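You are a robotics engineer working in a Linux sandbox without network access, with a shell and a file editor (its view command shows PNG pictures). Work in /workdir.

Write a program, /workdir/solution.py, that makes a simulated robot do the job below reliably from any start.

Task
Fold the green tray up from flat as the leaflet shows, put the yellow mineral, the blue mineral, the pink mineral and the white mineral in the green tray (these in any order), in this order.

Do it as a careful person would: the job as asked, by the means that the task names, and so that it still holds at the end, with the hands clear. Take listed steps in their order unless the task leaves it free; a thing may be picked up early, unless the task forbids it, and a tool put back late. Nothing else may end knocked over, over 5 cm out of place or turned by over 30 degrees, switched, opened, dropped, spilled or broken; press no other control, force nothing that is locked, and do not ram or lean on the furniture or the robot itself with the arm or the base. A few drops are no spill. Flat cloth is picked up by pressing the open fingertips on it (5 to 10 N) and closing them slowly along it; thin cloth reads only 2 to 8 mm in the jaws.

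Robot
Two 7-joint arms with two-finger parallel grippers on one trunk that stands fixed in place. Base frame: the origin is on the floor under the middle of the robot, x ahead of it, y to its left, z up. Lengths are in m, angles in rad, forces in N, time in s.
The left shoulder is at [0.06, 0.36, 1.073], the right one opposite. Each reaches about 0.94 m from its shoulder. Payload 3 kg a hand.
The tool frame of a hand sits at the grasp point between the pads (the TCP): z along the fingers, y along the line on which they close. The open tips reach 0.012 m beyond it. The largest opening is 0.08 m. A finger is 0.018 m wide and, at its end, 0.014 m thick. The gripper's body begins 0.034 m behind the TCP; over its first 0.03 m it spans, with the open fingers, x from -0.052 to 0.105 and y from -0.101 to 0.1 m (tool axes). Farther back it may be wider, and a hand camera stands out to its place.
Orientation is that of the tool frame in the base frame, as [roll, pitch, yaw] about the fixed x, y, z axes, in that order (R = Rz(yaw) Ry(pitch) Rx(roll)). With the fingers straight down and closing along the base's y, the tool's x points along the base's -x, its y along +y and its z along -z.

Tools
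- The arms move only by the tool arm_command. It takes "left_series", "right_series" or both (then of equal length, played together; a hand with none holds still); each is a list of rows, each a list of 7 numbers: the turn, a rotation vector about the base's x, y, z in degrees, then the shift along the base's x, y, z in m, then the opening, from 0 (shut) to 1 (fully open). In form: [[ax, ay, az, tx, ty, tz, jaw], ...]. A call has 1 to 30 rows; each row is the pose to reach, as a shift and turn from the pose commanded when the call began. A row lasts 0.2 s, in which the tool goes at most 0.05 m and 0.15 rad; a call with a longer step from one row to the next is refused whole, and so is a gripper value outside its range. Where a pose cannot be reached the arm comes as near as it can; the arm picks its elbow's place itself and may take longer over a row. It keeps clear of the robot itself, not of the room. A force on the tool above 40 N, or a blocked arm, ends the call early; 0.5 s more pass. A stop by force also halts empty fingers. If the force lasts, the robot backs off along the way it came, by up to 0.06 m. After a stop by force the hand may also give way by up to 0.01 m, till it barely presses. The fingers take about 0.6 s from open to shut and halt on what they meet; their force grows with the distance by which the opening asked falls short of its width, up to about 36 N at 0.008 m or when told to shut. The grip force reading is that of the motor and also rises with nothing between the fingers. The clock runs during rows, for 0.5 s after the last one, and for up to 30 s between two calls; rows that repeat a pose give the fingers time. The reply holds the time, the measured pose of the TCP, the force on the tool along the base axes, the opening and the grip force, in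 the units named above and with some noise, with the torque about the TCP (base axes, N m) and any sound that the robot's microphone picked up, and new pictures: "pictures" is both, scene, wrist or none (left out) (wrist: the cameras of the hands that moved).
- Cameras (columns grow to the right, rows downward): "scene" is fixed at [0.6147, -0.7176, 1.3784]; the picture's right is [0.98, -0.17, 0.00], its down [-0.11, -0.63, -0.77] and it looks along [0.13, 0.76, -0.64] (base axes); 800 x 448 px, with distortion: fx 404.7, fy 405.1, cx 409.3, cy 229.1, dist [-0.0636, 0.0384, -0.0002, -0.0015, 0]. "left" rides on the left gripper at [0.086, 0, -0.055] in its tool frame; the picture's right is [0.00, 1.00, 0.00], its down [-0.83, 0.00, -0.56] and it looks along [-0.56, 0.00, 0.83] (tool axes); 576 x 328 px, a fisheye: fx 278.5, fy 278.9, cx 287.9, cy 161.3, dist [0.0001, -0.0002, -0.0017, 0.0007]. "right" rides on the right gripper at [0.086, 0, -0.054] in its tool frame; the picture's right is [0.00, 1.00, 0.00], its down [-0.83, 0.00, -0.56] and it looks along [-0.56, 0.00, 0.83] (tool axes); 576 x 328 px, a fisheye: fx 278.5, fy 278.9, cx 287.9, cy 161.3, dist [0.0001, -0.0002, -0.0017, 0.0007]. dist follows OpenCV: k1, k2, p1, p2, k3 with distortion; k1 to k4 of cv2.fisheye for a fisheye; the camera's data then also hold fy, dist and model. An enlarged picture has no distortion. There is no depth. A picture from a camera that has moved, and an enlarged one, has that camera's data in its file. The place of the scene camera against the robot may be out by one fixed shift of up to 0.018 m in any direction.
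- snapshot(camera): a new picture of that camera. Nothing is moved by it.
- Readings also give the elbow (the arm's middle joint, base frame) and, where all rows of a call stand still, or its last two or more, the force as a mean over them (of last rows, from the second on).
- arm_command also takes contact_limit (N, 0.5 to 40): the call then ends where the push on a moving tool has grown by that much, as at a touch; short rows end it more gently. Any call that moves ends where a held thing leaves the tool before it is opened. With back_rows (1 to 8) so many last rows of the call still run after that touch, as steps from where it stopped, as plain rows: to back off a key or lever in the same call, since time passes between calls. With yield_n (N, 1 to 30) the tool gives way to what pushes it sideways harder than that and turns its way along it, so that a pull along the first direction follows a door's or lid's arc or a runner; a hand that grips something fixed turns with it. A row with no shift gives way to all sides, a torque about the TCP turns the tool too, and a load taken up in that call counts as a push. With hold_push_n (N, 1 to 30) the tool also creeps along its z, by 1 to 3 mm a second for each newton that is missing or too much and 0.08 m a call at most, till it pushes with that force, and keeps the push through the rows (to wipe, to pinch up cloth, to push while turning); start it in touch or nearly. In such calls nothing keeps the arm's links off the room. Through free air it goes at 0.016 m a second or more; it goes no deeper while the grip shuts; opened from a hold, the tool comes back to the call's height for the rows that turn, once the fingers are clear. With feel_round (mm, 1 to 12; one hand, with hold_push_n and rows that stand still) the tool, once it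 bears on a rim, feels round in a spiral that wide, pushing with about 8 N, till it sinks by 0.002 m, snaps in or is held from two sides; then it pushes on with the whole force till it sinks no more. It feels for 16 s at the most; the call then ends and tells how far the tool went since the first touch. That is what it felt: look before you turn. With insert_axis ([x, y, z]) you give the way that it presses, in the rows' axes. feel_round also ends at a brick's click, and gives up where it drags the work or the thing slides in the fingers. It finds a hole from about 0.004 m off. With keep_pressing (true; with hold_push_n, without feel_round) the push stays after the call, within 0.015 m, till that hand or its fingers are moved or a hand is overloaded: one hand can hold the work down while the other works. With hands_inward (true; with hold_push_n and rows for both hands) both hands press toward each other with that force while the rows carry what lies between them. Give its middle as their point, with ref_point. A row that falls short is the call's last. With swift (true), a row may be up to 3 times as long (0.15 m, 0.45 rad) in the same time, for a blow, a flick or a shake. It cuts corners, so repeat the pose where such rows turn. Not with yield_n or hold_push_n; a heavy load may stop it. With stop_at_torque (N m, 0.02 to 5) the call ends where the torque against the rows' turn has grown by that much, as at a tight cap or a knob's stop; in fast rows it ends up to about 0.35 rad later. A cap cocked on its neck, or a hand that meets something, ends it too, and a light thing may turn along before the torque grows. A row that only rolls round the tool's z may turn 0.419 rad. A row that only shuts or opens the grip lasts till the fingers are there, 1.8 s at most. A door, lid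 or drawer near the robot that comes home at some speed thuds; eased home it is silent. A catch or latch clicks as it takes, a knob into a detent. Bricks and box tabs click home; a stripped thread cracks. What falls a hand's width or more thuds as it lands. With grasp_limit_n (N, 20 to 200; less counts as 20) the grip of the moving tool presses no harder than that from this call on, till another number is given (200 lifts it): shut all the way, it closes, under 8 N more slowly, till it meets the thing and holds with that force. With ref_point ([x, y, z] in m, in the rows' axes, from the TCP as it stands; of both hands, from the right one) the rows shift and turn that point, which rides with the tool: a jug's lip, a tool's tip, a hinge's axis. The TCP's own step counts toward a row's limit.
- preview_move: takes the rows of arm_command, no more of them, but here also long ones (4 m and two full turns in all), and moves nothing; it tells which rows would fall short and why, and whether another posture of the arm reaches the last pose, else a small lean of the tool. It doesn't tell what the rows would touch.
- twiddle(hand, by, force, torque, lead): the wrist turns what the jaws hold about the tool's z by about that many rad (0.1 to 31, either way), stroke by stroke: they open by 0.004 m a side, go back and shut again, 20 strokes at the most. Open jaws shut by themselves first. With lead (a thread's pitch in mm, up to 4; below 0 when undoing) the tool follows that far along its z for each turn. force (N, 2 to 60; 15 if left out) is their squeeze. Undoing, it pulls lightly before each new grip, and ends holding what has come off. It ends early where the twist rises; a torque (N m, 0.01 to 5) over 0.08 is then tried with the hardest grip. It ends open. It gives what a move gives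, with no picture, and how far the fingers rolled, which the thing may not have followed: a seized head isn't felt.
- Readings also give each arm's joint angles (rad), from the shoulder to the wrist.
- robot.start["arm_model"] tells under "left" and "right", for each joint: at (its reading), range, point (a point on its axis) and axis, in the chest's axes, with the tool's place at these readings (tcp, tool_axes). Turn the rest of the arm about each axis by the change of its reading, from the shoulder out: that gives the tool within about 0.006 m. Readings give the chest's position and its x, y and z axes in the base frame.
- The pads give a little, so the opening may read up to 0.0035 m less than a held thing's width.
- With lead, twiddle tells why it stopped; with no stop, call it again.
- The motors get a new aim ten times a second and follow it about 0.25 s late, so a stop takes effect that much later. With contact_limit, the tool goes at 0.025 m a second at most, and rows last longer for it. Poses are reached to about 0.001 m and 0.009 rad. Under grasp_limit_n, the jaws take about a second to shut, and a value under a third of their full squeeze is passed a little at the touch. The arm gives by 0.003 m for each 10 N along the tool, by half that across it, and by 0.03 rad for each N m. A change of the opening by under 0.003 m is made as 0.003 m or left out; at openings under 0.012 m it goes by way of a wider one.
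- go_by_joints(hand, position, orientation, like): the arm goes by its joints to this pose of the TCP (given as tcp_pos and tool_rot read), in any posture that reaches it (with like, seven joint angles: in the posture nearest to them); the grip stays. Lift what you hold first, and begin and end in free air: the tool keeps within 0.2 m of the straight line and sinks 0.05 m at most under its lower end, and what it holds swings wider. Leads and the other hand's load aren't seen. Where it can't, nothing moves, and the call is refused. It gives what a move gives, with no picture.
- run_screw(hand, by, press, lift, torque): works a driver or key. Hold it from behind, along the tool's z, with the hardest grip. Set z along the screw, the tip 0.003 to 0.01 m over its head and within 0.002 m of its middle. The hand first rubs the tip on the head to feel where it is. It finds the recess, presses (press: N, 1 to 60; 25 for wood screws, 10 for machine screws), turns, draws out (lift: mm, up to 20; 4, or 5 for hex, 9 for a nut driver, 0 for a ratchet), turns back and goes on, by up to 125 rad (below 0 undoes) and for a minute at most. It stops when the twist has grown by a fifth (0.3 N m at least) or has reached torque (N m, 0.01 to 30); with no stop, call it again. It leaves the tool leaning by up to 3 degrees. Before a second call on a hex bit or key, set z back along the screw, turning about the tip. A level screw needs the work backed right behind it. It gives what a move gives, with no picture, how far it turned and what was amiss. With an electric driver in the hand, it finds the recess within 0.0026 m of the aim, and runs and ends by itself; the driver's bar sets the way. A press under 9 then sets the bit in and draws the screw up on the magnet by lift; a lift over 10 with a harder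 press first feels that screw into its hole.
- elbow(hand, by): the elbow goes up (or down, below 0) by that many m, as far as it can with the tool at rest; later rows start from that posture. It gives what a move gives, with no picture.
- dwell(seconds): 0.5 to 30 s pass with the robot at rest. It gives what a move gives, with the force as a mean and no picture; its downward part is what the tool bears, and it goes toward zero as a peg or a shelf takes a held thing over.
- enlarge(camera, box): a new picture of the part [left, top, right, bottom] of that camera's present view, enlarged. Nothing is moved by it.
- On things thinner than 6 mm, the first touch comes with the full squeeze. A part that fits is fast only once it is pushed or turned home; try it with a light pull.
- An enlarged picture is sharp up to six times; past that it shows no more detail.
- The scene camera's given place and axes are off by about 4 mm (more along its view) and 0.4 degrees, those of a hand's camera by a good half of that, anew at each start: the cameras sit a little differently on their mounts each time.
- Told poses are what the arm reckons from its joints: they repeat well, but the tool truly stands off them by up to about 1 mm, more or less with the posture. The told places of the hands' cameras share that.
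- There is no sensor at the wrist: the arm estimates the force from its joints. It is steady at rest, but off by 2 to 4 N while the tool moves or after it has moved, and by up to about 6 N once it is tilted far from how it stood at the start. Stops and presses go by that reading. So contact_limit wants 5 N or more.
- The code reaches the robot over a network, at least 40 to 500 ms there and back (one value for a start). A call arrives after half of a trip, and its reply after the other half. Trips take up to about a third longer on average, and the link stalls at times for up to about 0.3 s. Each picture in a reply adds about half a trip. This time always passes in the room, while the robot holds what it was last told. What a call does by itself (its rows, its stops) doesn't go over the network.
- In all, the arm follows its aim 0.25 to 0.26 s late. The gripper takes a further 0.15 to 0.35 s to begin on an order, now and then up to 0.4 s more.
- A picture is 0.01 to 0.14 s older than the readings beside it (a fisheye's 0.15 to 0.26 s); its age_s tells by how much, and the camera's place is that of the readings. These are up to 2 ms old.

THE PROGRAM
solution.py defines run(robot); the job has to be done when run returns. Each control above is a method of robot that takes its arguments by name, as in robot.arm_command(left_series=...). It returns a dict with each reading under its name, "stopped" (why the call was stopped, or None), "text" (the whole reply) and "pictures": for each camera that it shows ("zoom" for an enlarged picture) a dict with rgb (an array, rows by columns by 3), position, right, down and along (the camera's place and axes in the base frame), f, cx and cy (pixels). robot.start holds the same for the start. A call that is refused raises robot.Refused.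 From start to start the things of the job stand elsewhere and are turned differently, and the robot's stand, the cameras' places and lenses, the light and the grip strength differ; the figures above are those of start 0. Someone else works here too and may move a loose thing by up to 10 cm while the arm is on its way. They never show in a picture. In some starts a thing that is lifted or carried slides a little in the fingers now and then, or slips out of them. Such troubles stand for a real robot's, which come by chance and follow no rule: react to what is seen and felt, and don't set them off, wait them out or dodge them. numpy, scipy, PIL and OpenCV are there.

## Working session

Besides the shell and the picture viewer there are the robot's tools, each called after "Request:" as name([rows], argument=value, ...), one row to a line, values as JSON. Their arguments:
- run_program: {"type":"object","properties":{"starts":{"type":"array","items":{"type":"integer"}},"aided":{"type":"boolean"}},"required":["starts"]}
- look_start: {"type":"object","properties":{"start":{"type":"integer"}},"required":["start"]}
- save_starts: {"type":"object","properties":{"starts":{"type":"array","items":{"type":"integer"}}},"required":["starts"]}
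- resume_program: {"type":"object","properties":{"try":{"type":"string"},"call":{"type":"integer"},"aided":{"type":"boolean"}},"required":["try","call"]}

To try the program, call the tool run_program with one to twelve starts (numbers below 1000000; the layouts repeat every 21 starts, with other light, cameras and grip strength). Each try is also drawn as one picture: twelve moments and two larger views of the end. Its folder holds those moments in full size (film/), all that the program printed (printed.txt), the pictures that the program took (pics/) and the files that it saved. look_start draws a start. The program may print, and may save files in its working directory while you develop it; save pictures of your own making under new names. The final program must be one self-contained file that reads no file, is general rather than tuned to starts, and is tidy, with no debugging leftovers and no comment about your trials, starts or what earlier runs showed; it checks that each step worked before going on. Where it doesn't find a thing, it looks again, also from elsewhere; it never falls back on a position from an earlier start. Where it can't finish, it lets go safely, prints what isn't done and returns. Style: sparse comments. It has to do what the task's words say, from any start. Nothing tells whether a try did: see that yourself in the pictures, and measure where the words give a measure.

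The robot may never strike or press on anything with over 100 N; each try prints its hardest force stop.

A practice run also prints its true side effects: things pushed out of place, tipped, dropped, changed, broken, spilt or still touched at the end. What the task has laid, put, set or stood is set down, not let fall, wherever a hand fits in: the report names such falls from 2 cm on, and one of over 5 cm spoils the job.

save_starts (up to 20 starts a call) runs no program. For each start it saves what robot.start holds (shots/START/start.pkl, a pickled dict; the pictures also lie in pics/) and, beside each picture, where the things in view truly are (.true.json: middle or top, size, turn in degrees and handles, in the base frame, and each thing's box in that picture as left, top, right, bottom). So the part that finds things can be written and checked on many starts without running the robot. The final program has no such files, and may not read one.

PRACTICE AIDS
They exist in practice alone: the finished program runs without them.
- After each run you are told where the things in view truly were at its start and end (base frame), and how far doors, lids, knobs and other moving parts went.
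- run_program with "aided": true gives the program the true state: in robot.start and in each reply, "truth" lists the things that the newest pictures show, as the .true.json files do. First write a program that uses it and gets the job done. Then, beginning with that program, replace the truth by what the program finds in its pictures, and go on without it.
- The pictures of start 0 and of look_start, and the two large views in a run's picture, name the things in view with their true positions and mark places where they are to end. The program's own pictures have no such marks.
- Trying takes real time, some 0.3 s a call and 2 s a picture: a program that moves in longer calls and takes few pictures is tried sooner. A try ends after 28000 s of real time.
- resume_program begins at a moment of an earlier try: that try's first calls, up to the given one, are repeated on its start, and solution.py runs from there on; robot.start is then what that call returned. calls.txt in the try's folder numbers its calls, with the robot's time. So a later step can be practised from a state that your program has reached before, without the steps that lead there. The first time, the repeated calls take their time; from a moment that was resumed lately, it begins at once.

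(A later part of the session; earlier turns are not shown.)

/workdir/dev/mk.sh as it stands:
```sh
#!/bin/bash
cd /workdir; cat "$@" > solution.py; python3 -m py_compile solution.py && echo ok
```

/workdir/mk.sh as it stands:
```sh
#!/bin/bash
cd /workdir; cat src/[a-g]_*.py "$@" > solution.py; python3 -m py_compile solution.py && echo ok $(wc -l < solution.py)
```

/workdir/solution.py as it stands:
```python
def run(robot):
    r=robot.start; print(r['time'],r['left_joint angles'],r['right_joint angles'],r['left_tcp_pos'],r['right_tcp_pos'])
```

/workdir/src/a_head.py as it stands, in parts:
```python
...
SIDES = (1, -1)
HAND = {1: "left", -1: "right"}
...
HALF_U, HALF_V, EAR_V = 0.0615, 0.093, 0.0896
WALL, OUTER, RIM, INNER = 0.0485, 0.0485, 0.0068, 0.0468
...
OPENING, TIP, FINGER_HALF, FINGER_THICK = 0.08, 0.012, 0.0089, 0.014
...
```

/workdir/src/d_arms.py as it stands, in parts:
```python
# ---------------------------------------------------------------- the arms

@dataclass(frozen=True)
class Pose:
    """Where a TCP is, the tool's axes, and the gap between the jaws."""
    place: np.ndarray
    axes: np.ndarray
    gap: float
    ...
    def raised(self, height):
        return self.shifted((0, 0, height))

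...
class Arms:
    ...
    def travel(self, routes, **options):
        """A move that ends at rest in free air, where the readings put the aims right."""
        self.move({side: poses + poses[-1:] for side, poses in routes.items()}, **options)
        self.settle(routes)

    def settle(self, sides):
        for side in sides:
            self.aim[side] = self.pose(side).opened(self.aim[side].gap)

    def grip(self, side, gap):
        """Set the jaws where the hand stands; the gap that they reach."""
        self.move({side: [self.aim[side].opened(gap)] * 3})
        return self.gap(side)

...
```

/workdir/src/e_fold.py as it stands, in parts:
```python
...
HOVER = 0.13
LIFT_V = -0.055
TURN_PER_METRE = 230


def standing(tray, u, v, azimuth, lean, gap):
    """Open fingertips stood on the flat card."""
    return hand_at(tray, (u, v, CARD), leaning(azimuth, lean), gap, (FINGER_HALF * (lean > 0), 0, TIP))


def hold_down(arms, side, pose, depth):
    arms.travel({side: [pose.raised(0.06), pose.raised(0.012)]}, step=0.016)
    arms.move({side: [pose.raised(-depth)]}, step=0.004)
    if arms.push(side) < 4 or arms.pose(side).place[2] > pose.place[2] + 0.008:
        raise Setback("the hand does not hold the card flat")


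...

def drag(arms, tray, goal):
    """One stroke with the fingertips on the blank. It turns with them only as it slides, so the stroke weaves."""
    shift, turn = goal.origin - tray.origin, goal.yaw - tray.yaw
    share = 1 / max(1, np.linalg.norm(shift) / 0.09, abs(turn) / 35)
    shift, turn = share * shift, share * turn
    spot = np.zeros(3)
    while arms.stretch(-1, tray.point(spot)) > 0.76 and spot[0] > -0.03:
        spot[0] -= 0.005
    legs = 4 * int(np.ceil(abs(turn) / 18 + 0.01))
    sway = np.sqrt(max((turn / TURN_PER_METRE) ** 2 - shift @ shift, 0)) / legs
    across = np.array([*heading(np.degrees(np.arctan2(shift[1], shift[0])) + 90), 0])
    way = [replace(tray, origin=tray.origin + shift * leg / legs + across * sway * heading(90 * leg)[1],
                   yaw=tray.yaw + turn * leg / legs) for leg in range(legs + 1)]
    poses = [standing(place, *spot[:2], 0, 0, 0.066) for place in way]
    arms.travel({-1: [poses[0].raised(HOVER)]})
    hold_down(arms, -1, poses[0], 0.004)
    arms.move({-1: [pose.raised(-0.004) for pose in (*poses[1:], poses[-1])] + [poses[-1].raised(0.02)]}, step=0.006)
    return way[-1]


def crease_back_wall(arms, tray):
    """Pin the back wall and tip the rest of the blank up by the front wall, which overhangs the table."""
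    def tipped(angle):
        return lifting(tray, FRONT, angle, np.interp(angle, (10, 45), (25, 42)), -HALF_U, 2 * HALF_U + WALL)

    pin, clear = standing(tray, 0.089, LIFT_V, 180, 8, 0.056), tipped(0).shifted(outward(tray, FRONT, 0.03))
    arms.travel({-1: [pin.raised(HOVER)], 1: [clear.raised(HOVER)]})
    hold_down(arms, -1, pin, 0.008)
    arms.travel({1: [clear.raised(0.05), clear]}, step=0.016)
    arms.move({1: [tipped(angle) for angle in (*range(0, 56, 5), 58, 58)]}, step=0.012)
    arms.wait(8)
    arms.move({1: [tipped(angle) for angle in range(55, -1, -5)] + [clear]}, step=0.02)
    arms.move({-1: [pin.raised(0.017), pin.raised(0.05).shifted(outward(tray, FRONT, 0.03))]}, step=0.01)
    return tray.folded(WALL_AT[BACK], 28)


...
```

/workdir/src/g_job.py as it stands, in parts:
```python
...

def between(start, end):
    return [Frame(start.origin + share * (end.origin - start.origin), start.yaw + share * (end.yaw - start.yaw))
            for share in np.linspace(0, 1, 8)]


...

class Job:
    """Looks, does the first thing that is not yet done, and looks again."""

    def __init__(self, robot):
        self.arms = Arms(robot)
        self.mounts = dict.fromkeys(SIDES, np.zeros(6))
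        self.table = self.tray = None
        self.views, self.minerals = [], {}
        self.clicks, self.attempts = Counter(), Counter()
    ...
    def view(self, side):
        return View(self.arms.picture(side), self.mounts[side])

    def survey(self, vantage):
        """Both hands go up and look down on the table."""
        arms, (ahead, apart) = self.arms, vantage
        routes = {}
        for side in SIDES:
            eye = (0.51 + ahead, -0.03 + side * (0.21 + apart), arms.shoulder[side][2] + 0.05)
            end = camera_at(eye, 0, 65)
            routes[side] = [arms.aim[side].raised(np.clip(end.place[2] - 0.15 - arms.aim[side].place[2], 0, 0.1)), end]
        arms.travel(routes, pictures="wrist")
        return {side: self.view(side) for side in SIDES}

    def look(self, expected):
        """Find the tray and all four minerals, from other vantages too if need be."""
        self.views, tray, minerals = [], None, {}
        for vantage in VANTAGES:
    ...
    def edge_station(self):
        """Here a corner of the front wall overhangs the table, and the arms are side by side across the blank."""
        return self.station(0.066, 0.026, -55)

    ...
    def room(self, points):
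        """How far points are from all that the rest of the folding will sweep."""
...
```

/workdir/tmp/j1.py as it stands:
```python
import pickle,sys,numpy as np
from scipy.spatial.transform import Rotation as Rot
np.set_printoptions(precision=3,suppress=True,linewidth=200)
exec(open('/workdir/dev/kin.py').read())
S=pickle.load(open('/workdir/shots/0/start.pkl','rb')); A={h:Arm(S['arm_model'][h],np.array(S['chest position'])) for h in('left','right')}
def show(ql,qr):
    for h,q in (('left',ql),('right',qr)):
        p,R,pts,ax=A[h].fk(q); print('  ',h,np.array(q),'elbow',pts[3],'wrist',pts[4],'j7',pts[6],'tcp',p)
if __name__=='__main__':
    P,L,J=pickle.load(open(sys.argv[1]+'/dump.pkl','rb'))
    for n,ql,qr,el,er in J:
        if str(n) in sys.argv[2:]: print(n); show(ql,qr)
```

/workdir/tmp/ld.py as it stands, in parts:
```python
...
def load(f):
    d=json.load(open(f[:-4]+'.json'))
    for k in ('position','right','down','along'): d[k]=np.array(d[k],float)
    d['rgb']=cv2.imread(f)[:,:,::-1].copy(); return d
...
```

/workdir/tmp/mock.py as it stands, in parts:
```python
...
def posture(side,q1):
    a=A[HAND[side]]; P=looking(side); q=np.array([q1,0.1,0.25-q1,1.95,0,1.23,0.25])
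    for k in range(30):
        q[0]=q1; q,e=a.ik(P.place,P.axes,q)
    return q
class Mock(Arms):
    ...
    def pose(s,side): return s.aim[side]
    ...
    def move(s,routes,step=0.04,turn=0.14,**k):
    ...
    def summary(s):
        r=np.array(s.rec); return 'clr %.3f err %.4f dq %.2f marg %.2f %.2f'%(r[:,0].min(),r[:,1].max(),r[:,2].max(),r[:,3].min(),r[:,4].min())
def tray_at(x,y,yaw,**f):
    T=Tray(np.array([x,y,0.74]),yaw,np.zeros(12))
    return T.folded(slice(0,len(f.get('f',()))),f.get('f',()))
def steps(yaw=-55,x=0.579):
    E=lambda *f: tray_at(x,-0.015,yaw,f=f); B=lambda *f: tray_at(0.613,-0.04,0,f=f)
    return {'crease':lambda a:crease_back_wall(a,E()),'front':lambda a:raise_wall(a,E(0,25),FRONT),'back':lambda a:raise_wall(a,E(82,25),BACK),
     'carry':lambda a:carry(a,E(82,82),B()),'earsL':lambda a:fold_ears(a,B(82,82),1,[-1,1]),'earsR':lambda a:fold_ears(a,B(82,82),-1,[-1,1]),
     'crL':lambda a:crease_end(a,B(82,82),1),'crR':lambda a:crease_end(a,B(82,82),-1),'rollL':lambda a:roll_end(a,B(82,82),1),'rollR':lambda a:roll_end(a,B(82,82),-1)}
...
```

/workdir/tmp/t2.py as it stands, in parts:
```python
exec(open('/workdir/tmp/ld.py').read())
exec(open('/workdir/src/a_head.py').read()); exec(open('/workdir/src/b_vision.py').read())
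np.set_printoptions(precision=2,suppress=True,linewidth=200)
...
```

```bash
cd /workdir; cat lg.py; cat tmp/mock.py; ls runs | tail -8; ls tmp | head -80
```

```text
#!/usr/bin/env python3
import sys,re,glob
# lg.py RUNGLOB [from_call to_call]
for d in sorted(glob.glob('/workdir/runs/'+sys.argv[1]+'*')):
    L=open(d+'/log.txt').read().split('\n'); print('==',d.split('/')[-1])
    if len(sys.argv)>2:
        a,b=int(sys.argv[2]),int(sys.argv[3]); n=0
        for l in L:
            m=re.match(r'\s+#(\d+)',l)
            if m: n=int(m.group(1))
            if a<=n<=b: print(re.sub(r' +',' ',l.replace(' -0 ',' 0 ').replace(' -0 ',' 0 ').replace('arm_c ',''))[:230])
        continue
    o=''
    for i,l in enumerate(L):
        if l.startswith('STEP'):
            if o: print(o)
            o=re.sub(r' after call (\d+).*',r' #\1',l[5:]).replace('the ','').replace(' mineral','').replace("slide blank to table's edge",'slide')
        elif l.startswith('AIM'): o+=' aim'+l[l.index(']')+1:]
        elif l.startswith('LOOK'):
            m=re.match(r'LOOK views=(\d+) cpu=\S+ (\S+) est (.*)',l); est=[int(x) for x in m.group(3).split()[:12]]
            x,y,yaw=map(float,m.group(2).split(','))
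            o+=' > %.3f,%.3f,%.0f'%(x,y,yaw)+(' V'+m.group(1) if m.group(1)!='2' else '')
            tr=None
            if i+1<len(L) and L[i+1].lstrip().startswith('err'):
                w=L[i+1].split(); tr=w[3:15]; e=[abs(float(v)) for v in w[1].split(',')]
                if max(e)>2.5: o+=' ERR'+w[1]
                for mm in re.finditer(r'(\w)\([^|]*\|(\d+) t(\d+)\)',L[i+1]):
                    if int(mm.group(2))>15 or int(mm.group(3))>5: o+=' %s:e%s,t%s'%mm.groups()
            names='F B LF LB RF RB Lo Lt Li Ro Rt Ri'.split()
            cur={n:(e,tr[k] if tr else '-') for k,(n,e) in enumerate(zip(names,est))}
            prev=globals().get('prev') if 'TABLE' not in L[min(i+1,len(L)-1)]+L[min(i+2,len(L)-1)] else None
            for n,(e,t) in cur.items():
                pe,pt=prev[n] if prev else (0,'0')
                if abs(e-pe)>6 or (t!='-' and (abs(int(t)-e)>10 or (pt!='-' and abs(int(t)-int(pt))>6))): o+=' %s=%d'%(n,e)+('/'+t if t!='-' else '')
            prev=cur
        elif l.startswith('TABLE'): o='top,front,right,left='+','.join('%.4f'%float(v) for v in re.findall(r'float64\(([-\d.e]+)\)',l))+o
        elif re.match(r'\s+#',l):
            n=l.split()[0]
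            if 'REACH' in l: o+=' [%s %s]'%(n,l[l.index('REACH')-6:][:100])
            if 'passed its limit' in l: o+=' [%s 40N]'%n
            if 'left the tool' in l: o+=' [%s lost]'%n
            if 'blocked' in l: o+=' [%s blocked]'%n
            if 'heard' in l: o+=' [%s %s]'%(n,l[l.index('heard')+7:][:30])
        elif l.startswith(('Traceback','  File')) or 'Error' in l: print(l)
    print(o)
exec(open('/workdir/tmp/j1.py').read().rsplit("\nif __name__",1)[0])
for n in ('a_head','b_vision','c_find','d_arms','e_fold','f_minerals','g_job'): exec(compile(open(f'/workdir/src/{n}.py').read(),n,'exec'))
def segd(a,b,c,d):
    t=np.linspace(0,1,12)[:,None]; P=a+t*(b-a); Q=c+t*(d-c); return np.linalg.norm(P[:,None]-Q,axis=2).min()
def looking(side): return camera_at((0.51,-0.03+side*0.21,1.123),0,65)
def posture(side,q1):
    a=A[HAND[side]]; P=looking(side); q=np.array([q1,0.1,0.25-q1,1.95,0,1.23,0.25])
    for k in range(30):
        q[0]=q1; q,e=a.ik(P.place,P.axes,q)
    return q
class Mock(Arms):
    def __init__(s,q):
        s.q={k:np.array(v) for k,v in q.items()}; s.aim={k:looking(k) for k in SIDES}; s.clicks=0; s.shoulder={k:np.array([0.06,0.36*k,1.073]) for k in SIDES}
        s.rec=[]; s.poses=[]
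    def pose(s,side): return s.aim[side]
    def gap(s,side): return 0.003 if s.aim[side].gap==0 and not getattr(s,'mineral',0) else max(s.aim[side].gap,0.0375*getattr(s,'mineral',0))
    def push(s,side): return 10
    def wait(s,t): pass
    def move(s,routes,step=0.04,turn=0.14,**k):
        for row in s.rows(routes,max(step,0.02),turn):
            err=0;dq=0
            for side,P in row.items():
                q,e=A[HAND[side]].ik(P.place,P.axes,s.q[side],it=25); dq=max(dq,abs(q-s.q[side]).max()); s.q[side]=q; err=max(err,e); s.aim[side]=P; s.poses.append((side,P))
            G={}
            for side in SIDES:
                p,R,P,ax=A[HAND[side]].fk(s.q[side]); G[side]=(p,p-0.207*R[:,2],P[3],P[4])
            c=min(segd(*G[k][:2],*G[-k][2:]) for k in SIDES)
            s.rec.append((c,err,dq,*[A[HAND[k]].margin(s.q[k]).min() for k in SIDES]))
        return False
    def summary(s):
        r=np.array(s.rec); return 'clr %.3f err %.4f dq %.2f marg %.2f %.2f'%(r[:,0].min(),r[:,1].max(),r[:,2].max(),r[:,3].min(),r[:,4].min())
def tray_at(x,y,yaw,**f):
    T=Tray(np.array([x,y,0.74]),yaw,np.zeros(12))
    return T.folded(slice(0,len(f.get('f',()))),f.get('f',()))
def steps(yaw=-55,x=0.579):
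    E=lambda *f: tray_at(x,-0.015,yaw,f=f); B=lambda *f: tray_at(0.613,-0.04,0,f=f)
    return {'crease':lambda a:crease_back_wall(a,E()),'front':lambda a:raise_wall(a,E(0,25),FRONT),'back':lambda a:raise_wall(a,E(82,25),BACK),
     'carry':lambda a:carry(a,E(82,82),B()),'earsL':lambda a:fold_ears(a,B(82,82),1,[-1,1]),'earsR':lambda a:fold_ears(a,B(82,82),-1,[-1,1]),
     'crL':lambda a:crease_end(a,B(82,82),1),'crR':lambda a:crease_end(a,B(82,82),-1),'rollL':lambda a:roll_end(a,B(82,82),1),'rollR':lambda a:roll_end(a,B(82,82),-1)}
if __name__=='__main__':
    for q1 in (0.5,0.1,-0.3,-0.7,-1.1):
        q={k:posture(k,q1) for k in SIDES}; print(q1,q[1],q[-1])
        for n,f in steps().items():
            m=Mock(q); f(m); print('   ',n,m.summary())
036_start2
036_start5
036_start6
037_start5
038_start14
040_start16
041_start2
042_start16
c1.py
c2.py
c3.py
c4.py
c5.py
c6.py
j1.py
j2.py
j3.py
k1.py
k2.py
k3.py
ld.py
m1.png
m2.png
mock.py
mont.py
o2.py
o3.py
o4.py
ortho.py
p1.py
t1.py
t2.py
t3.py
t4.py
t5.py
t6.py
```

```bash
cd /workdir && cat tmp/j1.py | head -60; ls runs/041_start2 runs/041_start2/film; ./lg.py 041
```

```text
import pickle,sys,numpy as np
from scipy.spatial.transform import Rotation as Rot
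np.set_printoptions(precision=3,suppress=True,linewidth=200)
exec(open('/workdir/dev/kin.py').read())
S=pickle.load(open('/workdir/shots/0/start.pkl','rb')); A={h:Arm(S['arm_model'][h],np.array(S['chest position'])) for h in('left','right')}
def show(ql,qr):
    for h,q in (('left',ql),('right',qr)):
        p,R,pts,ax=A[h].fk(q); print('  ',h,np.array(q),'elbow',pts[3],'wrist',pts[4],'j7',pts[6],'tcp',p)
if __name__=='__main__':
    P,L,J=pickle.load(open(sys.argv[1]+'/dump.pkl','rb'))
    for n,ql,qr,el,er in J:
        if str(n) in sys.argv[2:]: print(n); show(ql,qr)
runs/041_start2:
calls.txt
dump.pkl
film
film.png
log.txt
pics
printed.txt
solution.py

runs/041_start2/film:
00_0s.png
01_28s.png
02_46s.png
03_72s.png
04_90s.png
05_122s.png
06_152s.png
07_189s.png
08_227s.png
09_288s.png
10_340s.png
11_406s.png
== 041_start2
top,front,right,left=0.7401,0.5143,-0.4618,0.3802 > 0.693,-0.040,36
move blue aside #11 aim 42 24.0 [ 0.8 -3. ] -1.0 > 0.693,-0.039,36
move yellow aside #21 aim 36 36.0 [0.  0.2] 1.0 > 0.693,-0.039,36
move pink aside #31 aim -15 -14.0 [-2.7 -0.2] 0.0 > 0.694,-0.038,36
slide #41 > 0.657,-0.040,22
slide #47 > 0.624,-0.041,8
slide #53 > 0.595,-0.043,-4
slide #59 [#63 40N] > 0.601,-0.036,-9
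slide #66 > 0.573,-0.038,-22
slide #72 > 0.569,-0.019,-41
slide #77 > 0.575,-0.019,-48
slide #82 > 0.577,-0.015,-52
crease back wall #87 [#92  left REACH: row 24 (row 24: the arm would meet the other arm; short by 0.004 m and 0.0 rad)] > 0.573,-0.022,-52 B=18/18
crease back wall #97 [#102  left REACH: row 24 (row 24: the arm would meet the other arm; short by 0.005 m and 0.0 rad)] > 0.569,-0.027,-52
raise front wall #107 [#112  left REACH: row 17 (row 17: the arm would meet the other arm; short by 0.007 m and 0.0 rad)] [#114  left REACH: row 4 (row 4: the arm would meet the other arm; short by 0.006 m and 0.0 rad)] > 0.571,-0.027,-52 F=30/28
raise front wall #117 [#122  left REACH: row 18 (row 18: the arm would meet the other arm; short by 0.006 m and 0.0 rad)] [#124  left REACH: row 4 (row 4: the arm would meet the other arm; short by 0.013 m and 0.0 rad)] > 0.571,-0.028,-52 F=50/50
raise front wall #127 [#132  left REACH: row 14 (row 14: the arm would meet the other arm; short by 0.005 m and 0.0 rad)] [#134  left REACH: row 4 (row 4: the arm would meet the other arm; short by 0.012 m and 0.0 rad)] > 0.572,-0.028,-52
raise front wall #137 [#142  left REACH: row 14 (row 14: the arm would meet the other arm; short by 0.006 m and 0.0 rad)] [#144  left REACH: row 4 (row 4: the arm would meet the other arm; short by 0.013 m and 0.0 rad)] > 0.572,-0.028,-52
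raise front wall #147
```

View /workdir/start0/pics/000_scene.png

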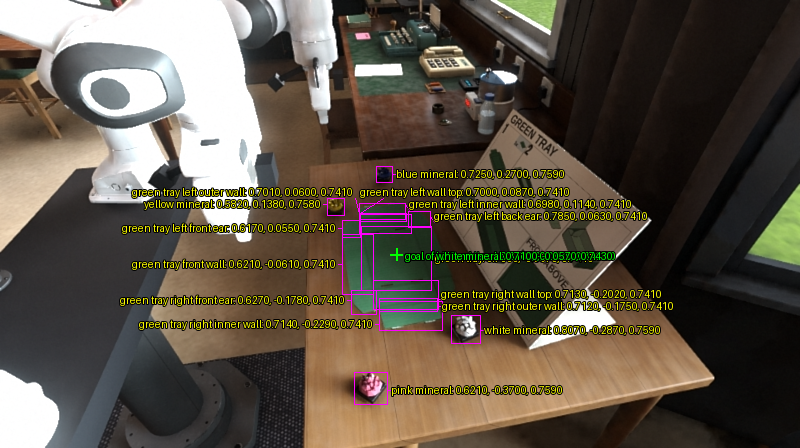

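```bash
cd /workdir && cat dev/kin.py; cat > tmp/j4.py <<'EOF'
exec(open('/workdir/tmp/mock.py').read().rsplit("\nif __name__",1)[0])
for h in ('left','right'): print(h, np.array(S['arm_model'][h]['range']).T)
for q1 in (0.1,-0.5,-0.8,-1.1):
    q={k:posture(k,q1) for k in SIDES}; print(q1); show(q[1],q[-1])
EOF
python3 tmp/j4.py
```

```text
class Arm:
    def __init__(s,model,chest):
        s.at=np.array(model['at']); s.lim=np.array(model['range'])
        s.pt=np.array(model['point'])+chest; s.ax=np.array(model['axis']); s.ax/=np.linalg.norm(s.ax,axis=1)[:,None]
        s.tcp=np.array(model['tcp'])+chest; s.R0=Rot.from_matrix(np.array(model['tool_axes']).T).as_matrix()
    def fk(s,q):
        Rs=Rot.from_rotvec(s.ax*(np.array(q)-s.at)[:,None]).as_matrix()
        R=np.eye(3); t=np.zeros(3); pts=[]; axs=[]
        for i in range(7):
            pts.append(R@s.pt[i]+t); axs.append(R@s.ax[i])
            t=t+R@(s.pt[i]-Rs[i]@s.pt[i]); R=R@Rs[i]
        return R@s.tcp+t,R@s.R0,np.array(pts),np.array(axs)
    def ik(s,p,R,q0,it=60,pull=0.0):
        q=np.array(q0,float)
        for k in range(it):
            pp,RR,pts,axs=s.fk(q)
            e=np.r_[p-pp,0.3*Rot.from_matrix(R@RR.T).as_rotvec()]
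            if np.linalg.norm(e)<2e-4 and (pull==0 or k>it//2): break
            J=np.vstack([np.cross(axs,pp-pts).T,0.3*axs.T])
            Ji=J.T@np.linalg.inv(J@J.T+1e-4*np.eye(6)); dq=Ji@e
            if pull and k<=it//2:
                m=np.minimum(q-s.lim[:,0],s.lim[:,1]-q); g=np.sign(s.lim.mean(1)-q)*np.exp(-m/0.3)
                dq+=pull*(np.eye(7)-Ji@J)@g
            q=np.clip(q+dq*min(1,0.3/(np.abs(dq).max()+1e-9)),s.lim[:,0],s.lim[:,1])
        return q,np.linalg.norm(e)
    def margin(s,q): return np.minimum(q-s.lim[:,0],s.lim[:,1]-q)
left [[-2.862 -1.728 -2.862  0.105 -2.862 -0.576 -3.648]
 [ 2.862  1.728  2.862  3.037  2.862  3.124  2.077]]
right [[-2.862 -1.728 -2.862  0.105 -2.862 -0.576 -3.648]
 [ 2.862  1.728  2.862  3.037  2.862  3.124  2.077]]
0.1
   left [0.1   0.128 0.223 1.924 0.023 1.242 0.315] elbow [0.177 0.33  1.376] wrist [0.536 0.207 1.273] j7 [0.602 0.18  1.154] tcp [0.586 0.18  1.055]
   right [0.1   0.079 0.117 1.983 0.026 1.234 0.206] elbow [ 0.165 -0.34   1.381] wrist [ 0.534 -0.258  1.273] j7 [ 0.602 -0.24   1.154] tcp [ 0.586 -0.24   1.055]
-0.5
   left [-0.5    0.186  0.861  1.924 -0.09   1.245  0.398] elbow [0.188 0.358 1.374] wrist [0.539 0.214 1.272] j7 [0.602 0.18  1.154] tcp [0.586 0.18  1.055]
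   right [-0.5    0.105  0.736  1.983 -0.035  1.234  0.253] elbow [ 0.169 -0.357  1.381] wrist [ 0.535 -0.262  1.273] j7 [ 0.602 -0.24   1.154] tcp [ 0.586 -0.24   1.055]
-0.8
   left [-0.8    0.315  1.213  1.918 -0.242  1.267  0.509] elbow [0.203 0.396 1.365] wrist [0.543 0.223 1.272] j7 [0.602 0.18  1.154] tcp [0.586 0.18  1.055]
   right [-0.8    0.154  1.056  1.982 -0.099  1.238  0.301] elbow [ 0.173 -0.374  1.379] wrist [ 0.536 -0.266  1.273] j7 [ 0.602 -0.24   1.154] tcp [ 0.586 -0.24   1.055]
-1.1
   left [-0.947  0.661  1.506  1.892 -0.582  1.393  0.75 ] elbow [0.242 0.473 1.319] wrist [0.555 0.24  1.27 ] j7 [0.602 0.18  1.154] tcp [0.586 0.18  1.055]
   right [-1.088  0.388  1.427  1.971 -0.344  1.286  0.483] elbow [ 0.193 -0.438  1.361] wrist [ 0.542 -0.281  1.272] j7 [ 0.602 -0.24   1.154] tcp [ 0.586 -0.24   1.055]
```

```bash
cd /workdir && python3 - <<'EOF'
import json,glob,numpy as np
t=json.load(open(glob.glob('shots/0/pics/*scene*true.json')[0]))
print([x['name'] for x in (t if isinstance(t,list) else t.get('things',t))])
for s in range(20):
    T={}
    for f in glob.glob(f'shots/{s}/pics/*true.json'):
        t=json.load(open(f)); 
        for x in (t if isinstance(t,list) else t['things']): T[x['name']]=x
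    b=T['green tray']; yaw=b['yaw']+90; c=np.array(b['centre'][:2]); yaw=(yaw+90)%180-90
    sp=c+0.117*np.array([-np.sin(np.radians(yaw)),np.cos(np.radians(yaw))])
    print(s,c,round(yaw),sp.round(3),'stretch %.3f'%np.linalg.norm(sp-(0.06,0.36)),' '.join('%s(%.2f,%.2f)'%(k[0],*T[k+' mineral']['centre'][:2]) for k in ('yellow','blue','pink','white') if k+' mineral' in T))
EOF
```

```text
['green tray', 'yellow mineral', 'green tray inside', 'blue mineral', 'pink mineral', 'white mineral', 'green tray left front ear', 'green tray left inner wall', 'green tray left wall top', 'green tray left outer wall', 'green tray right front ear', 'green tray left back ear', 'green tray front wall', 'green tray right wall top', 'green tray right inner wall', 'green tray right outer wall']
0 [ 0.706 -0.057] 3 [0.7  0.06] stretch 0.707 y(0.58,0.14) b(0.72,0.27) p(0.62,-0.37) w(0.81,-0.29)
1 [ 0.68  -0.069] 29 [0.623 0.033] stretch 0.651 y(0.56,0.26) b(0.81,0.20) p(0.61,-0.34) w(0.71,-0.30)
2 [ 0.693 -0.039] 36 [0.624 0.056] stretch 0.641 y(0.63,0.28) b(0.85,0.17) p(0.65,-0.35) w(0.75,-0.31)
3 [ 0.693 -0.068] 14 [0.665 0.046] stretch 0.682 y(0.69,0.26) b(0.80,0.24) p(0.59,-0.31) w(0.76,-0.28)
4 [ 0.671 -0.047] 26 [0.62  0.058] stretch 0.636 y(0.56,0.25) b(0.69,0.20) p(0.60,-0.29) w(0.68,-0.30)
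5 [ 0.734 -0.029] -11 [0.756 0.086] stretch 0.748 y(0.59,0.15) b(0.89,0.12) p(0.60,-0.26) w(0.75,-0.31)
6 [ 0.673 -0.03 ] -29 [0.73  0.072] stretch 0.729 y(0.68,0.30) b(0.78,0.28) p(0.58,-0.34) w(0.86,-0.26)
7 [ 0.72 -0.08] -2 [0.724 0.037] stretch 0.738 y(0.63,0.23) b(0.77,0.23) p(0.61,-0.30) w(0.75,-0.34)
8 [ 0.739 -0.075] -3 [0.745 0.042] stretch 0.755 y(0.64,0.18) b(0.72,0.22) p(0.69,-0.38) w(0.81,-0.36)
9 [ 0.693 -0.068] 20 [0.653 0.042] stretch 0.673 y(0.68,0.29) b(0.81,0.24) p(0.66,-0.31) w(0.86,-0.33)
10 [ 0.697 -0.022] -27 [0.75  0.082] stretch 0.744 y(0.57,0.14) b(0.76,0.29) p(0.69,-0.28) w(0.68,-0.37)
11 [ 0.728 -0.083] 22 [0.684 0.025] stretch 0.708 y(0.59,0.17) b(0.64,0.27) p(0.61,-0.33) w(0.91,-0.31)
12 [ 0.729 -0.005] 9 [0.711 0.111] stretch 0.697 y(0.66,0.23) b(0.75,0.23) p(0.57,-0.26) w(0.74,-0.28)
13 [ 0.702 -0.057] -29 [0.759 0.045] stretch 0.766 y(0.58,0.21) b(0.74,0.24) p(0.71,-0.32) w(0.65,-0.31)
14 [ 0.672 -0.039] 17 [0.638 0.073] stretch 0.645 y(0.60,0.22) b(0.74,0.21) p(0.61,-0.33) w(0.76,-0.37)
15 [ 0.693 -0.07 ] -23 [0.739 0.038] stretch 0.751 y(0.69,0.28) b(0.77,0.28) p(0.56,-0.35) w(0.83,-0.23)
16 [ 0.737 -0.031] -5 [0.747 0.086] stretch 0.740 y(0.65,0.22) b(0.82,0.25) p(0.60,-0.32) w(0.79,-0.35)
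17 [ 0.719 -0.079] 32 [0.657 0.02 ] stretch 0.687 y(0.69,0.24) b(0.81,0.27) p(0.57,-0.25) w(0.71,-0.30)
18 [ 0.685 -0.006] -19 [0.723 0.105] stretch 0.711 y(0.68,0.25) b(0.78,0.25) p(0.57,-0.23) w(0.84,-0.28)
19 [ 0.701 -0.092] -13 [0.727 0.022] stretch 0.748 y(0.63,0.22) b(0.76,0.25) p(0.66,-0.32) w(0.92,-0.28)
```

```bash
cd /workdir && python3 - <<'EOF'
import re
p='src/e_fold.py'; s=open(p).read()
a=s.index('def drag('); b=s.index('def crease_back_wall')
s=s[:a]+'''def drag(arms, tray, goal):
    """Slide the blank under the fingertips; only on a small panel have they the leverage to turn it."""
    poses = [standing(place, 0, HALF_V + OUTER / 2, 90, 0, OPENING) for place in between(tray, goal)]
    arms.travel({1: [poses[0].raised(HOVER)]})
    hold_down(arms, 1, poses[0], 0.005)
    arms.move({1: [pose.raised(-0.005) for pose in (*poses, poses[-1])] + [poses[-1].raised(0.02)]},
              step=0.008, turn=0.05)
    return replace(tray, origin=goal.origin, yaw=goal.yaw)


'''+s[b:]
s=s.replace("TURN_PER_METRE = 230\n","")
open(p,'w').write(s)
p='src/g_job.py'; s=open(p).read()
a=s.index('def between('); b=s.index('class Job')
geo=s[a:b]; s=s[:a]+s[b:]
s=s.replace('''        arms.travel(routes, pictures="wrist")
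        return {side: self.view(side) for side in SIDES}
''','''        arms.travel(routes, pictures="wrist")
        views = {side: self.view(side) for side in SIDES}
        if not any(vantage):
            arms.spread_elbows()
        return views
''')
open(p,'w').write(s)
p='src/a_head.py'; s=open(p).read(); s=s.rstrip('\n')+'\n\n\n'+geo; open(p,'w').write(s)
p='src/d_arms.py'; s=open(p).read()
s=s.replace('''    def grip(self, side, gap):''','''    def spread_elbows(self):
        """With the elbows out, the forearms leave each other room."""
        for side in SIDES:
            hand = HAND[side]
            if abs(np.subtract(self.reading[f"{hand}_joint angles"], ELBOW_OUT[side])).max() > 0.25:
                with suppress(self.robot.Refused):
                    self.reading = self.robot.go_by_joints(hand=hand, position=self.reading[f"{hand}_tcp_pos"],
                                                           orientation=self.reading[f"{hand}_tool_rot"],
                                                           like=ELBOW_OUT[side])
                self.settle([side])

    def grip(self, side, gap):''')
s=s.replace('''# ---------------------------------------------------------------- the arms

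''','''# ---------------------------------------------------------------- the arms

# Joint angles while the hands look down on the table.
ELBOW_OUT = {1: [-0.95, 0.66, 1.5, 1.89, -0.58, 1.39, 0.75], -1: [-1.09, 0.39, 1.43, 1.97, -0.34, 1.29, 0.48]}


''')
open(p,'w').write(s)
EOF
cat > tmp/j5.py <<'EOF'
exec(open('/workdir/tmp/mock.py').read().rsplit("\nif __name__",1)[0])
q={k:posture(k,-1.1) for k in SIDES}
for x,y,yaw in ((0.693,-0.039,36),(0.702,-0.057,-29),(0.739,-0.075,-3)):
    m=Mock(q); drag(m,tray_at(x,y,yaw),tray_at(0.579,-0.015,-50)); print(m.summary(), m.q[1])
for yaw in (-55,-50,-46,-42):
  for n,f in list(steps(yaw).items())[:4]:
    m=Mock(q); f(m); print(yaw,'   ',n,m.summary())
EOF
python3 tmp/j5.py; grep -n "def drag" -A25 dev/st.py dev/lib.py | head -60
```

```text
clr 0.289 err 0.0155 dq 0.44 marg 0.00 1.07 [ 1.221  1.171 -0.965  1.578  1.1    1.016  0.604]
clr 0.357 err 0.0002 dq 0.17 marg 0.29 1.07 [-0.199  1.05   0.795  1.595 -0.908  0.903  1.639]
clr 0.338 err 0.0099 dq 0.33 marg 0.00 1.07 [ 0.103  0.87   0.402  1.636 -0.464  0.731  1.425]
-55     crease clr 0.216 err 0.0002 dq 0.14 marg 0.55 0.55
-55     front clr 0.202 err 0.0002 dq 0.14 marg 0.55 0.50
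-55     back clr 0.234 err 0.0002 dq 0.12 marg 0.58 0.40
-55     carry clr 0.300 err 0.0002 dq 0.12 marg 0.47 1.07
-50     crease clr 0.210 err 0.0002 dq 0.14 marg 0.55 0.52
-50     front clr 0.197 err 0.0002 dq 0.14 marg 0.55 0.48
-50     back clr 0.230 err 0.0002 dq 0.12 marg 0.59 0.39
-50     carry clr 0.300 err 0.0002 dq 0.12 marg 0.49 1.07
-46     crease clr 0.206 err 0.0002 dq 0.15 marg 0.54 0.50
-46     front clr 0.192 err 0.0002 dq 0.15 marg 0.55 0.47
-46     back clr 0.226 err 0.0002 dq 0.13 marg 0.60 0.38
-46     carry clr 0.300 err 0.0002 dq 0.11 marg 0.50 1.07
-42     crease clr 0.201 err 0.0002 dq 0.14 marg 0.46 0.49
-42     front clr 0.187 err 0.0002 dq 0.14 marg 0.56 0.46
-42     back clr 0.222 err 0.0002 dq 0.12 marg 0.61 0.36
-42     carry clr 0.300 err 0.0002 dq 0.11 marg 0.51 1.07
dev/lib.py:114:def drag(b,G,h='right'):
dev/lib.py-115-    for k in range(10):
dev/lib.py-116-        T=true_frame(b); d=G.c-T.c; e=G.yaw-T.yaw
dev/lib.py-117-        if np.linalg.norm(d)<0.006 and abs(e)<4: break
dev/lib.py-118-        f=min(1,0.06/np.linalg.norm(d)); d=d*f; e=np.clip(e,-20,20)
dev/lib.py-119-        G1=Frame(T.c+d,T.yaw+e)
dev/lib.py-120-        p=np.clip(-T.R.T@d*0.5,-0.03,0.03); p[2]=0
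dev/lib.py-121-        while np.hypot(*(T.P(*p)-[0.06,-0.36 if h=='right' else 0.36,0])[:2])>0.76: p[0]-=0.005
dev/lib.py-122-        a=T.P(*p); m=(G1.P(*p)-a)*1.55
dev/lib.py-123-        R0=rot('z',T.yaw)@DOWN
dev/lib.py-124-        A=Pose(a+[0,0,0.012],R0,0.7); B=Pose(A.p+m,rot('z',e*1.7)@R0,0.7)
dev/lib.py-125-        b.go(**{h:A.but(d=(0,0,0.012))}); b.go(**{h:A.but(d=(0,0,-0.001))},v=0.005)
dev/lib.py-126-        b.go(**{h:[B.but(d=(0,0,-0.001)),B.but(d=(0,0,0.02))]},v=0.012,w=0.1)
dev/lib.py-127-    return true_frame(b)
```

```bash
cd /workdir && sed -i 's/standing(place, 0, HALF_V + OUTER \/ 2, 90, 0, OPENING)/standing(place, 0, HALF_V + OUTER \/ 2, -90, 0, OPENING)/' src/e_fold.py && sed -i 's/self.station(0.066, 0.026, -55)/self.station(0.066, 0.026, -50)/' src/g_job.py && python3 tmp/j5.py | head -3; sh mk.sh src/z_debug.py
```

```text
clr 0.374 err 0.0002 dq 0.10 marg 0.40 1.07 [-0.381  1.295  1.109  1.567 -1.263  1.129 -1.393]
clr 0.365 err 0.0002 dq 0.16 marg 0.23 1.07 [-0.397  1.329  1.144  1.565 -1.304  1.159 -1.385]
clr 0.361 err 0.0002 dq 0.16 marg 0.28 1.07 [-0.391  1.314  1.13   1.566 -1.287  1.147 -1.388]
ok 1231
```

Request:
run_program(starts=[2], aided=true)

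```text
start 2: the program ran to its end; ended at 366 s after 124 calls; force stops 1, the hardest at 48 N; side effects: sp tray left front ear is still touched; picture: runs/043_start2/film.png
truly, at the start (base frame, m): green tray middle [0.693, -0.039, 0.741], turned -54.0 degrees; yellow mineral middle [0.628, 0.283, 0.758], turned -55.0 degrees; green tray inside top [0.696, -0.036, 0.743], turned -54.0 degrees; blue mineral middle [0.854, 0.174, 0.759], turned -137.0 degrees; pink mineral middle [0.648, -0.35, 0.759], turned -105.0 degrees; white mineral middle [0.752, -0.311, 0.759], turned -91.0 degrees; green tray right front ear middle [0.694, -0.183, 0.741], turned to 0.0 degrees (shut 90.0, open 0.0); green tray left inner wall middle [0.591, 0.1, 0.741], turned to 0.0 degrees (shut 90.0, open 0.0); green tray front wall middle [0.624, -0.089, 0.741], turned to 0.0 degrees (shut 90.0, open 0.0); green tray left wall top middle [0.607, 0.078, 0.741], turned to 0.0 degrees (shut 90.0, open 0.0); green tray left back ear middle [0.692, 0.105, 0.741], turned to 0.0 degrees (shut 90.0, open 0.0); green tray left outer wall middle [0.623, 0.056, 0.741], turned to 0.0 degrees (shut 90.0, open 0.0); green tray left front ear middle [0.556, 0.006, 0.741], turned to 0.0 degrees (shut 90.0, open 0.0); green tray right outer wall middle [0.763, -0.133, 0.741], turned to 0.0 degrees (shut 90.0, open 0.0); green tray right wall top middle [0.779, -0.155, 0.741], turned to 0.0 degrees (shut 90.0, open 0.0); green tray back wall middle [0.762, 0.012, 0.741], turned to -0.0 degrees (shut 90.0, open 0.0)
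truly, at the end (base frame, m): green tray middle [0.608, 0.106, 0.941], turned -4.0 degrees; yellow mineral middle [0.716, 0.274, 0.758], turned -61.0 degrees; green tray inside top [0.608, 0.11, 0.941], turned -4.0 degrees; blue mineral middle [1.045, 0.287, 0.759], turned 157.0 degrees; pink mineral middle [0.721, -0.396, 0.759], turned -91.0 degrees; white mineral middle [0.752, -0.311, 0.759], turned -91.0 degrees; green tray left front ear middle [0.514, 0.054, 1.028], turned to -3.2 degrees (shut 90.0, open 0.0); green tray left wall top middle [0.475, 0.115, 0.998], turned to 0.1 degrees (shut 90.0, open 0.0); green tray left outer wall middle [0.5, 0.114, 0.988], turned to -1.6 degrees (shut 90.0, open 0.0); green tray left inner wall middle [0.45, 0.117, 1.009], turned to -0.0 degrees (shut 90.0, open 0.0); green tray left back ear middle [0.505, 0.187, 0.985], turned to -5.7 degrees (shut 90.0, open 0.0); green tray front wall middle [0.621, 0.048, 0.982], turned to 73.0 degrees (shut 90.0, open 0.0); green tray back wall middle [0.613, 0.178, 0.941], turned to 74.4 degrees (shut 90.0, open 0.0); green tray right front ear middle [0.727, 0.036, 0.934], turned to -8.4 degrees (shut 90.0, open 0.0); green tray right outer wall middle [0.715, 0.098, 0.894], turned to 0.6 degrees (shut 90.0, open 0.0); green tray right back ear middle [0.718, 0.172, 0.891], turned to -6.4 degrees (shut 90.0, open 0.0)
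truly, parts that move: green tray right front ear turns from 90 (shut) to 0 (open) degrees: 0 at the start, -19.6 to 0 on the way, -8.4 at the end; green tray left inner wall turns from 90 (shut) to 0 (open) degrees: 0 at the start, 0 to 0 on the way, -0 at the end; green tray front wall turns from 90 (shut) to 0 (open) degrees: 0 at the start, -0.3 to 143 on the way, 73 at the end; green tray left wall top turns from 90 (shut) to 0 (open) degrees: 0 at the start, 0 to 0.1 on the way, 0.1 at the end; green tray left back ear turns from 90 (shut) to 0 (open) degrees: 0 at the start, -17.5 to 0 on the way, -5.7 at the end; green tray left outer wall turns from 90 (shut) to 0 (open) degrees: 0 at the start, -1.6 to 0.8 on the way, -1.6 at the end; green tray left front ear turns from 90 (shut) to 0 (open) degrees: 0 at the start, -19.6 to 0 on the way, -3.2 at the end; green tray right outer wall turns from 90 (shut) to 0 (open) degrees: 0 at the start, 0 to 10.8 on the way, 0.6 at the end
Trying to move the yellow mineral aside: what the hand held got away.
Trying to fold the left ears in: a hand met something.
Trying to move the yellow mineral aside: it is not where it was seen.
Not done: cannot find the blue mineral.
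```

```bash
cd /workdir && ./lg.py 043; ./lg.py 043 22 60
```

```text
== 043_start2
top,front,right,left=0.7400,0.5146,-0.4610,0.3790 > 0.693,-0.039,36
move blue aside #13 aim 42 24.0 [ 1.8 -1.5] -1.0 > 0.692,-0.040,37
move yellow aside #23 aim 36 36.0 [1. 1.] 1.0 [#29 lost] > 0.692,-0.040,37
move pink aside #32 aim -15 -14.0 [-1.   0.6] 0.0 > 0.693,-0.039,36
slide #42 > 0.628,-0.035,-15
slide #48 > 0.604,-0.027,-35
slide #53 > 0.592,-0.021,-43
slide #58 > 0.583,-0.017,-49
crease back wall #63 > 0.585,-0.018,-48 B=27/24
raise front wall #72 > 0.586,-0.018,-48 F=83/85 LF=0/-8
raise back wall #85 > 0.586,-0.018,-48 B=84/84
set tray square on table #94 > 0.614,-0.041,0 LF=56/-8 RF=70/-8
fold left ears in #103 [#109 40N] > 0.711,0.213,34 V8 ERR123.4,108.9,-50.0 F=0/72 B=24/74 LF=0/-4 RF=44/-8 RB=41/-5 Ro=55/1 Rt=13 Ri=-11
move yellow aside #117
== 043_start2
 #22 t=60 L5 z=74.7 F=-0,0,0 g=50.4 | 0 0 0 0 0 0 0 0 0 0 - - @0.693,-0.039,36 t0 
 #23 t=62 L10 z=302.7 F=-0,2,0 g=80.1 R10 z=303.6 F=1,1,-0 g=80.1 | 0 - 0 0 0 - 0 0 0 0 0 0 @0.693,-0.039,36 t0 
LOOK views=2 cpu=0.5 0.6919,-0.0399,36.6 est 0 0 0 0 0 0 0 0 0 0 0 0
 err -1.1,-0.9,0.6 true 0 - 0 0 0 - 0 0 0 0 0 0 y(0.627,0.281|2 t0) b(0.799,0.171|7 t0) p(0.645,-0.349|4 t0) w(0.749,-0.311|3 t0)
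STEP move the yellow mineral aside after call 23 {}
 #24 t=65 L8 z=90.8 F=-0,1,0 g=80.1 | 0 0 0 0 0 - 0 0 0 0 0 - @0.693,-0.039,36 t0 
AIM yellow 1 [0.629 0.284 0.74 ] 36 36.0 [1. 1.] 1.0
 #25 t=67 L6 z=55.4 F=1,0,0 g=66.0 | 0 0 0 0 0 - 0 0 0 0 0 - @0.693,-0.039,36 t0 
 #26 t=70 L10 z=5.2 F=1,0,-0 g=66.0 | 0 0 0 0 0 - 0 0 0 0 0 - @0.693,-0.039,36 t0 
 #27 t=72 L3 z=5.5 F=1,-1,0 g=37.5 | 0 0 0 0 0 - 0 0 0 0 0 - @0.693,-0.039,36 t0 
 #28 t=73 L6 z=70.6 F=-0,1,-0 g=37.5 | 0 0 0 0 0 - 0 0 0 0 0 - @0.693,-0.039,36 t0 
 #29 t=75 L7 z=70.5 F=1,-1,-0 g=0.0 | 0 0 0 0 0 - 0 0 0 0 0 - @0.693,-0.039,36 t0 stopped in row 6 (left hand): the held thing left the tool; the commanded pose is now the measured one
 #30 t=76 L3 z=70.6 F=1,-0,-0 g=15.0 | 0 0 0 0 0 - 0 0 0 0 0 - @0.693,-0.039,36 t0 
 #31 t=78 L5 z=130.7 F=2,-2,-1 g=15.0 | 0 0 0 0 0 - 0 0 0 0 0 - @0.693,-0.039,36 t0 
 #32 t=80 L8 z=303.8 F=2,1,1 g=79.5 R8 z=303.3 F=1,0,-0 g=80.1 | 0 - 0 0 0 - 0 0 0 0 0 0 @0.693,-0.039,36 t0 
LOOK views=2 cpu=0.5 0.6921,-0.0398,36.6 est 0 0 0 0 0 0 0 0 0 0 0 0
 err -0.9,-0.8,0.6 true 0 - 0 0 0 - 0 0 0 0 0 0 y(0.711,0.271|6 t0) b(0.799,0.171|7 t0) p(0.645,-0.349|4 t0) w(0.747,-0.311|5 t0)
STEP move the pink mineral aside after call 32 {}
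 #33 t=83 R8 z=90.4 F=-0,-0,-0 g=80.1 | 0 - - 0 0 0 0 0 0 0 0 0 @0.693,-0.039,36 t0 
AIM pink -1 [ 0.647 -0.3494 0.74 ] -15 -14.0 [-1. 0.6] 0.0
 #34 t=84 R3 z=55.4 F=-0,0,1 g=66.0 | 0 - - 0 0 0 0 0 0 0 0 0 @0.693,-0.039,36 t0 
 #35 t=87 R10 z=5.0 F=0,1,1 g=66.0 | 0 - - 0 0 0 0 0 0 0 0 0 @0.693,-0.039,36 t0 
 #36 t=89 R3 z=5.1 F=0,1,1 g=37.2 | 0 - - 0 0 0 0 0 0 0 0 0 @0.693,-0.039,36 t0 
 #37 t=91 R6 z=70.3 F=0,1,-0 g=37.2 | 0 - - 0 0 0 0 0 0 0 0 0 @0.693,-0.039,36 t0 
 #38 t=92 R5 z=70.2 F=0,1,1 g=37.2 | 0 - - 0 0 - 0 0 0 0 0 0 @0.693,-0.039,36 t0 
 #39 t=96 R14 z=4.8 F=-0,0,3 g=37.2 | 0 - - 0 0 0 0 0 0 0 0 0 @0.693,-0.039,36 t0 
 #40 t=98 R3 z=4.7 F=0,0,2 g=49.2 | 0 - - 0 0 0 0 0 0 0 0 0 @0.693,-0.039,36 t0 
 #41 t=99 R5 z=74.4 F=-0,-0,1 g=49.2 | 0 - - 0 0 - 0 0 0 0 0 0 @0.693,-0.039,36 t0 
 #42 t=102 L10 z=302.6 F=1,0,0 g=79.5 R10 z=302.8 F=2,0,1 g=79.8 | 0 - 0 0 0 - 0 0 0 0 0 0 @0.693,-0.039,36 t0 
LOOK views=2 cpu=0.5 0.6927,-0.0394,36.4 est 0 0 0 0 0 0 0 0 0 0 0 0
 err -0.3,-0.4,0.4 true 0 - 0 0 0 - 0 0 0 0 0 0 y(0.713,0.273|4 t0) b(0.801,0.171|5 t0) p(0.717,-0.395|4 t0) w(0.749,-0.303|9 t0)
STEP slide the blank to the table's edge after call 42 {}
 #43 t=105 L8 z=132.6 F=1,1,0 g=79.5 | 0 0 0 0 0 0 0 0 0 0 - - @0.693,-0.039,36 t0 
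 #44 t=107 L9 z=15.1 F=0,0,-0 g=79.5 | 0 0 0 0 0 0 0 0 0 0 - - @0.693,-0.039,36 t0 
 #45 t=109 L5 z=2.6 F=-1,3,8 g=79.8 | 0 0 0 0 0 0 0 0 0 0 - - @0.693,-0.040,36 t0 
 #46 t=115 L30 z=2.6 F=-2,4,10 g=79.8 | 0 0 0 0 0 0 0 0 0 0 - - @0.639,-0.030,-8 t0 
 #47 t=118 L11 z=22.5 F=-1,0,-0 g=79.5 | 0 0 0 0 0 0 0 0 0 0 - - @0.629,-0.035,-15 t0 
 #48 t=123 L22 z=302.8 F=-0,1,0 g=79.5 R22 z=303.6 F=1,1,1 g=79.8 | 0 - 0 - 0 0 0 0 0 0 0 0 @0.629,-0.035,-15 t0 
LOOK views=2 cpu=0.5 0.6284,-0.0353,-15.4 est 0 0 0 0 0 0 0 0 0 0 0 0
 err -0.6,-0.3,-0.4 true 0 - 0 - 0 0 0 0 0 0 0 0 y(0.713,0.273|4 t0) b(0.801,0.173|4 t0) p(0.717,-0.395|4 t0) w(0.747,-0.305|8 t0)
STEP slide the blank to the table's edge after call 48 {}
 #49 t=128 L15 z=133.5 F=0,1,-1 g=79.5 | 0 0 0 0 0 0 0 0 0 0 - - @0.629,-0.035,-15 t0 
 #50 t=130 L9 z=15.4 F=2,1,0 g=79.5 | 0 0 0 0 0 0 0 0 0 0 - - @0.629,-0.035,-15 t0 
 #51 t=132 L5 z=2.6 F=-3,3,11 g=79.8 | 0 0 0 0 0 0 0 0 0 0 - - @0.629,-0.035,-15 t0 
 #52 t=136 L20 z=22.5 F=2,-0,1 g=79.5 | 0 0 0 0 0 0 0 0 0 0 - - @0.605,-0.026,-35 t0 
 #53 t=142 L22 z=302.2 F=1,1,1 g=79.5 R22 z=302.8 F=0,0,2 g=79.8 | 0 0 0 - - 0 0 0 0 0 0 0 @0.605,-0.026,-35 t0 
LOOK views=2 cpu=0.5 0.6037,-0.0268,-34.6 est 0 0 0 0 0 0 0 0 0 0 0 0
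 err -1.3,-0.8,0.4 true 0 0 0 - - 0 0 0 0 0 0 0 y(0.713,0.273|4 t0) b(0.801,0.173|4 t0) p(0.717,-0.395|4 t0) w(0.749,-0.307|5 t0)
STEP slide the blank to the table's edge after call 53 {}
 #54 t=146 L17 z=133.2 F=-0,1,0 g=79.5 | 0 0 0 0 0 0 0 0 0 0 - - @0.605,-0.026,-35 t0 
 #55 t=149 L9 z=14.6 F=0,1,0 g=79.5 | 0 0 0 0 0 0 0 0 0 0 - - @0.605,-0.026,-35 t0 
 #56 t=150 L5 z=2.6 F=0,-1,8 g=79.8 | 0 0 0 0 0 0 0 0 0 0 - - @0.605,-0.026,-35 t0 
 #57 t=153 L13 z=22.9 F=2,1,-2 g=79.5 | 0 0 0 0 0 0 0 0 0 0 - - @0.593,-0.020,-43 t0 
 #58 t=158 L22 z=303.3 F=0,-0,0 g=79.5 R22 z=303.5 F=0,0,0 g=79.8 | 0 0 0 - - 0 0 0 0 0 0 0 @0.593,-0.020,-43 t0 
LOOK views=2 cpu=0.5 0.5916,-0.0211,-43.0 est 0 0 0 0 0 0 0 0 0 0 0 0
 err -1.4,-1.1,-0.0 true 0 0 0 - - 0 0 0 0 0 0 0 y(0.713,0.271|5 t0) b(0.801,0.171|5 t0) p(0.717,-0.395|4 t0) w(0.749,-0.307|5 t0)
STEP slide the blank to the table's edge after call 58 {}
 #59 t=163 L18 z=132.7 F=-0,0,-0 g=79.5 | 0 0 0 0 0 0 0 0 0 0 - - @0.593,-0.020,-43 t0 
 #60 t=166 L9 z=15.8 F=-1,0,1 g=79.5 | 0 0 0 0 0 0 0 0 0 0 - - @0.593,-0.020,-43 t0 
```

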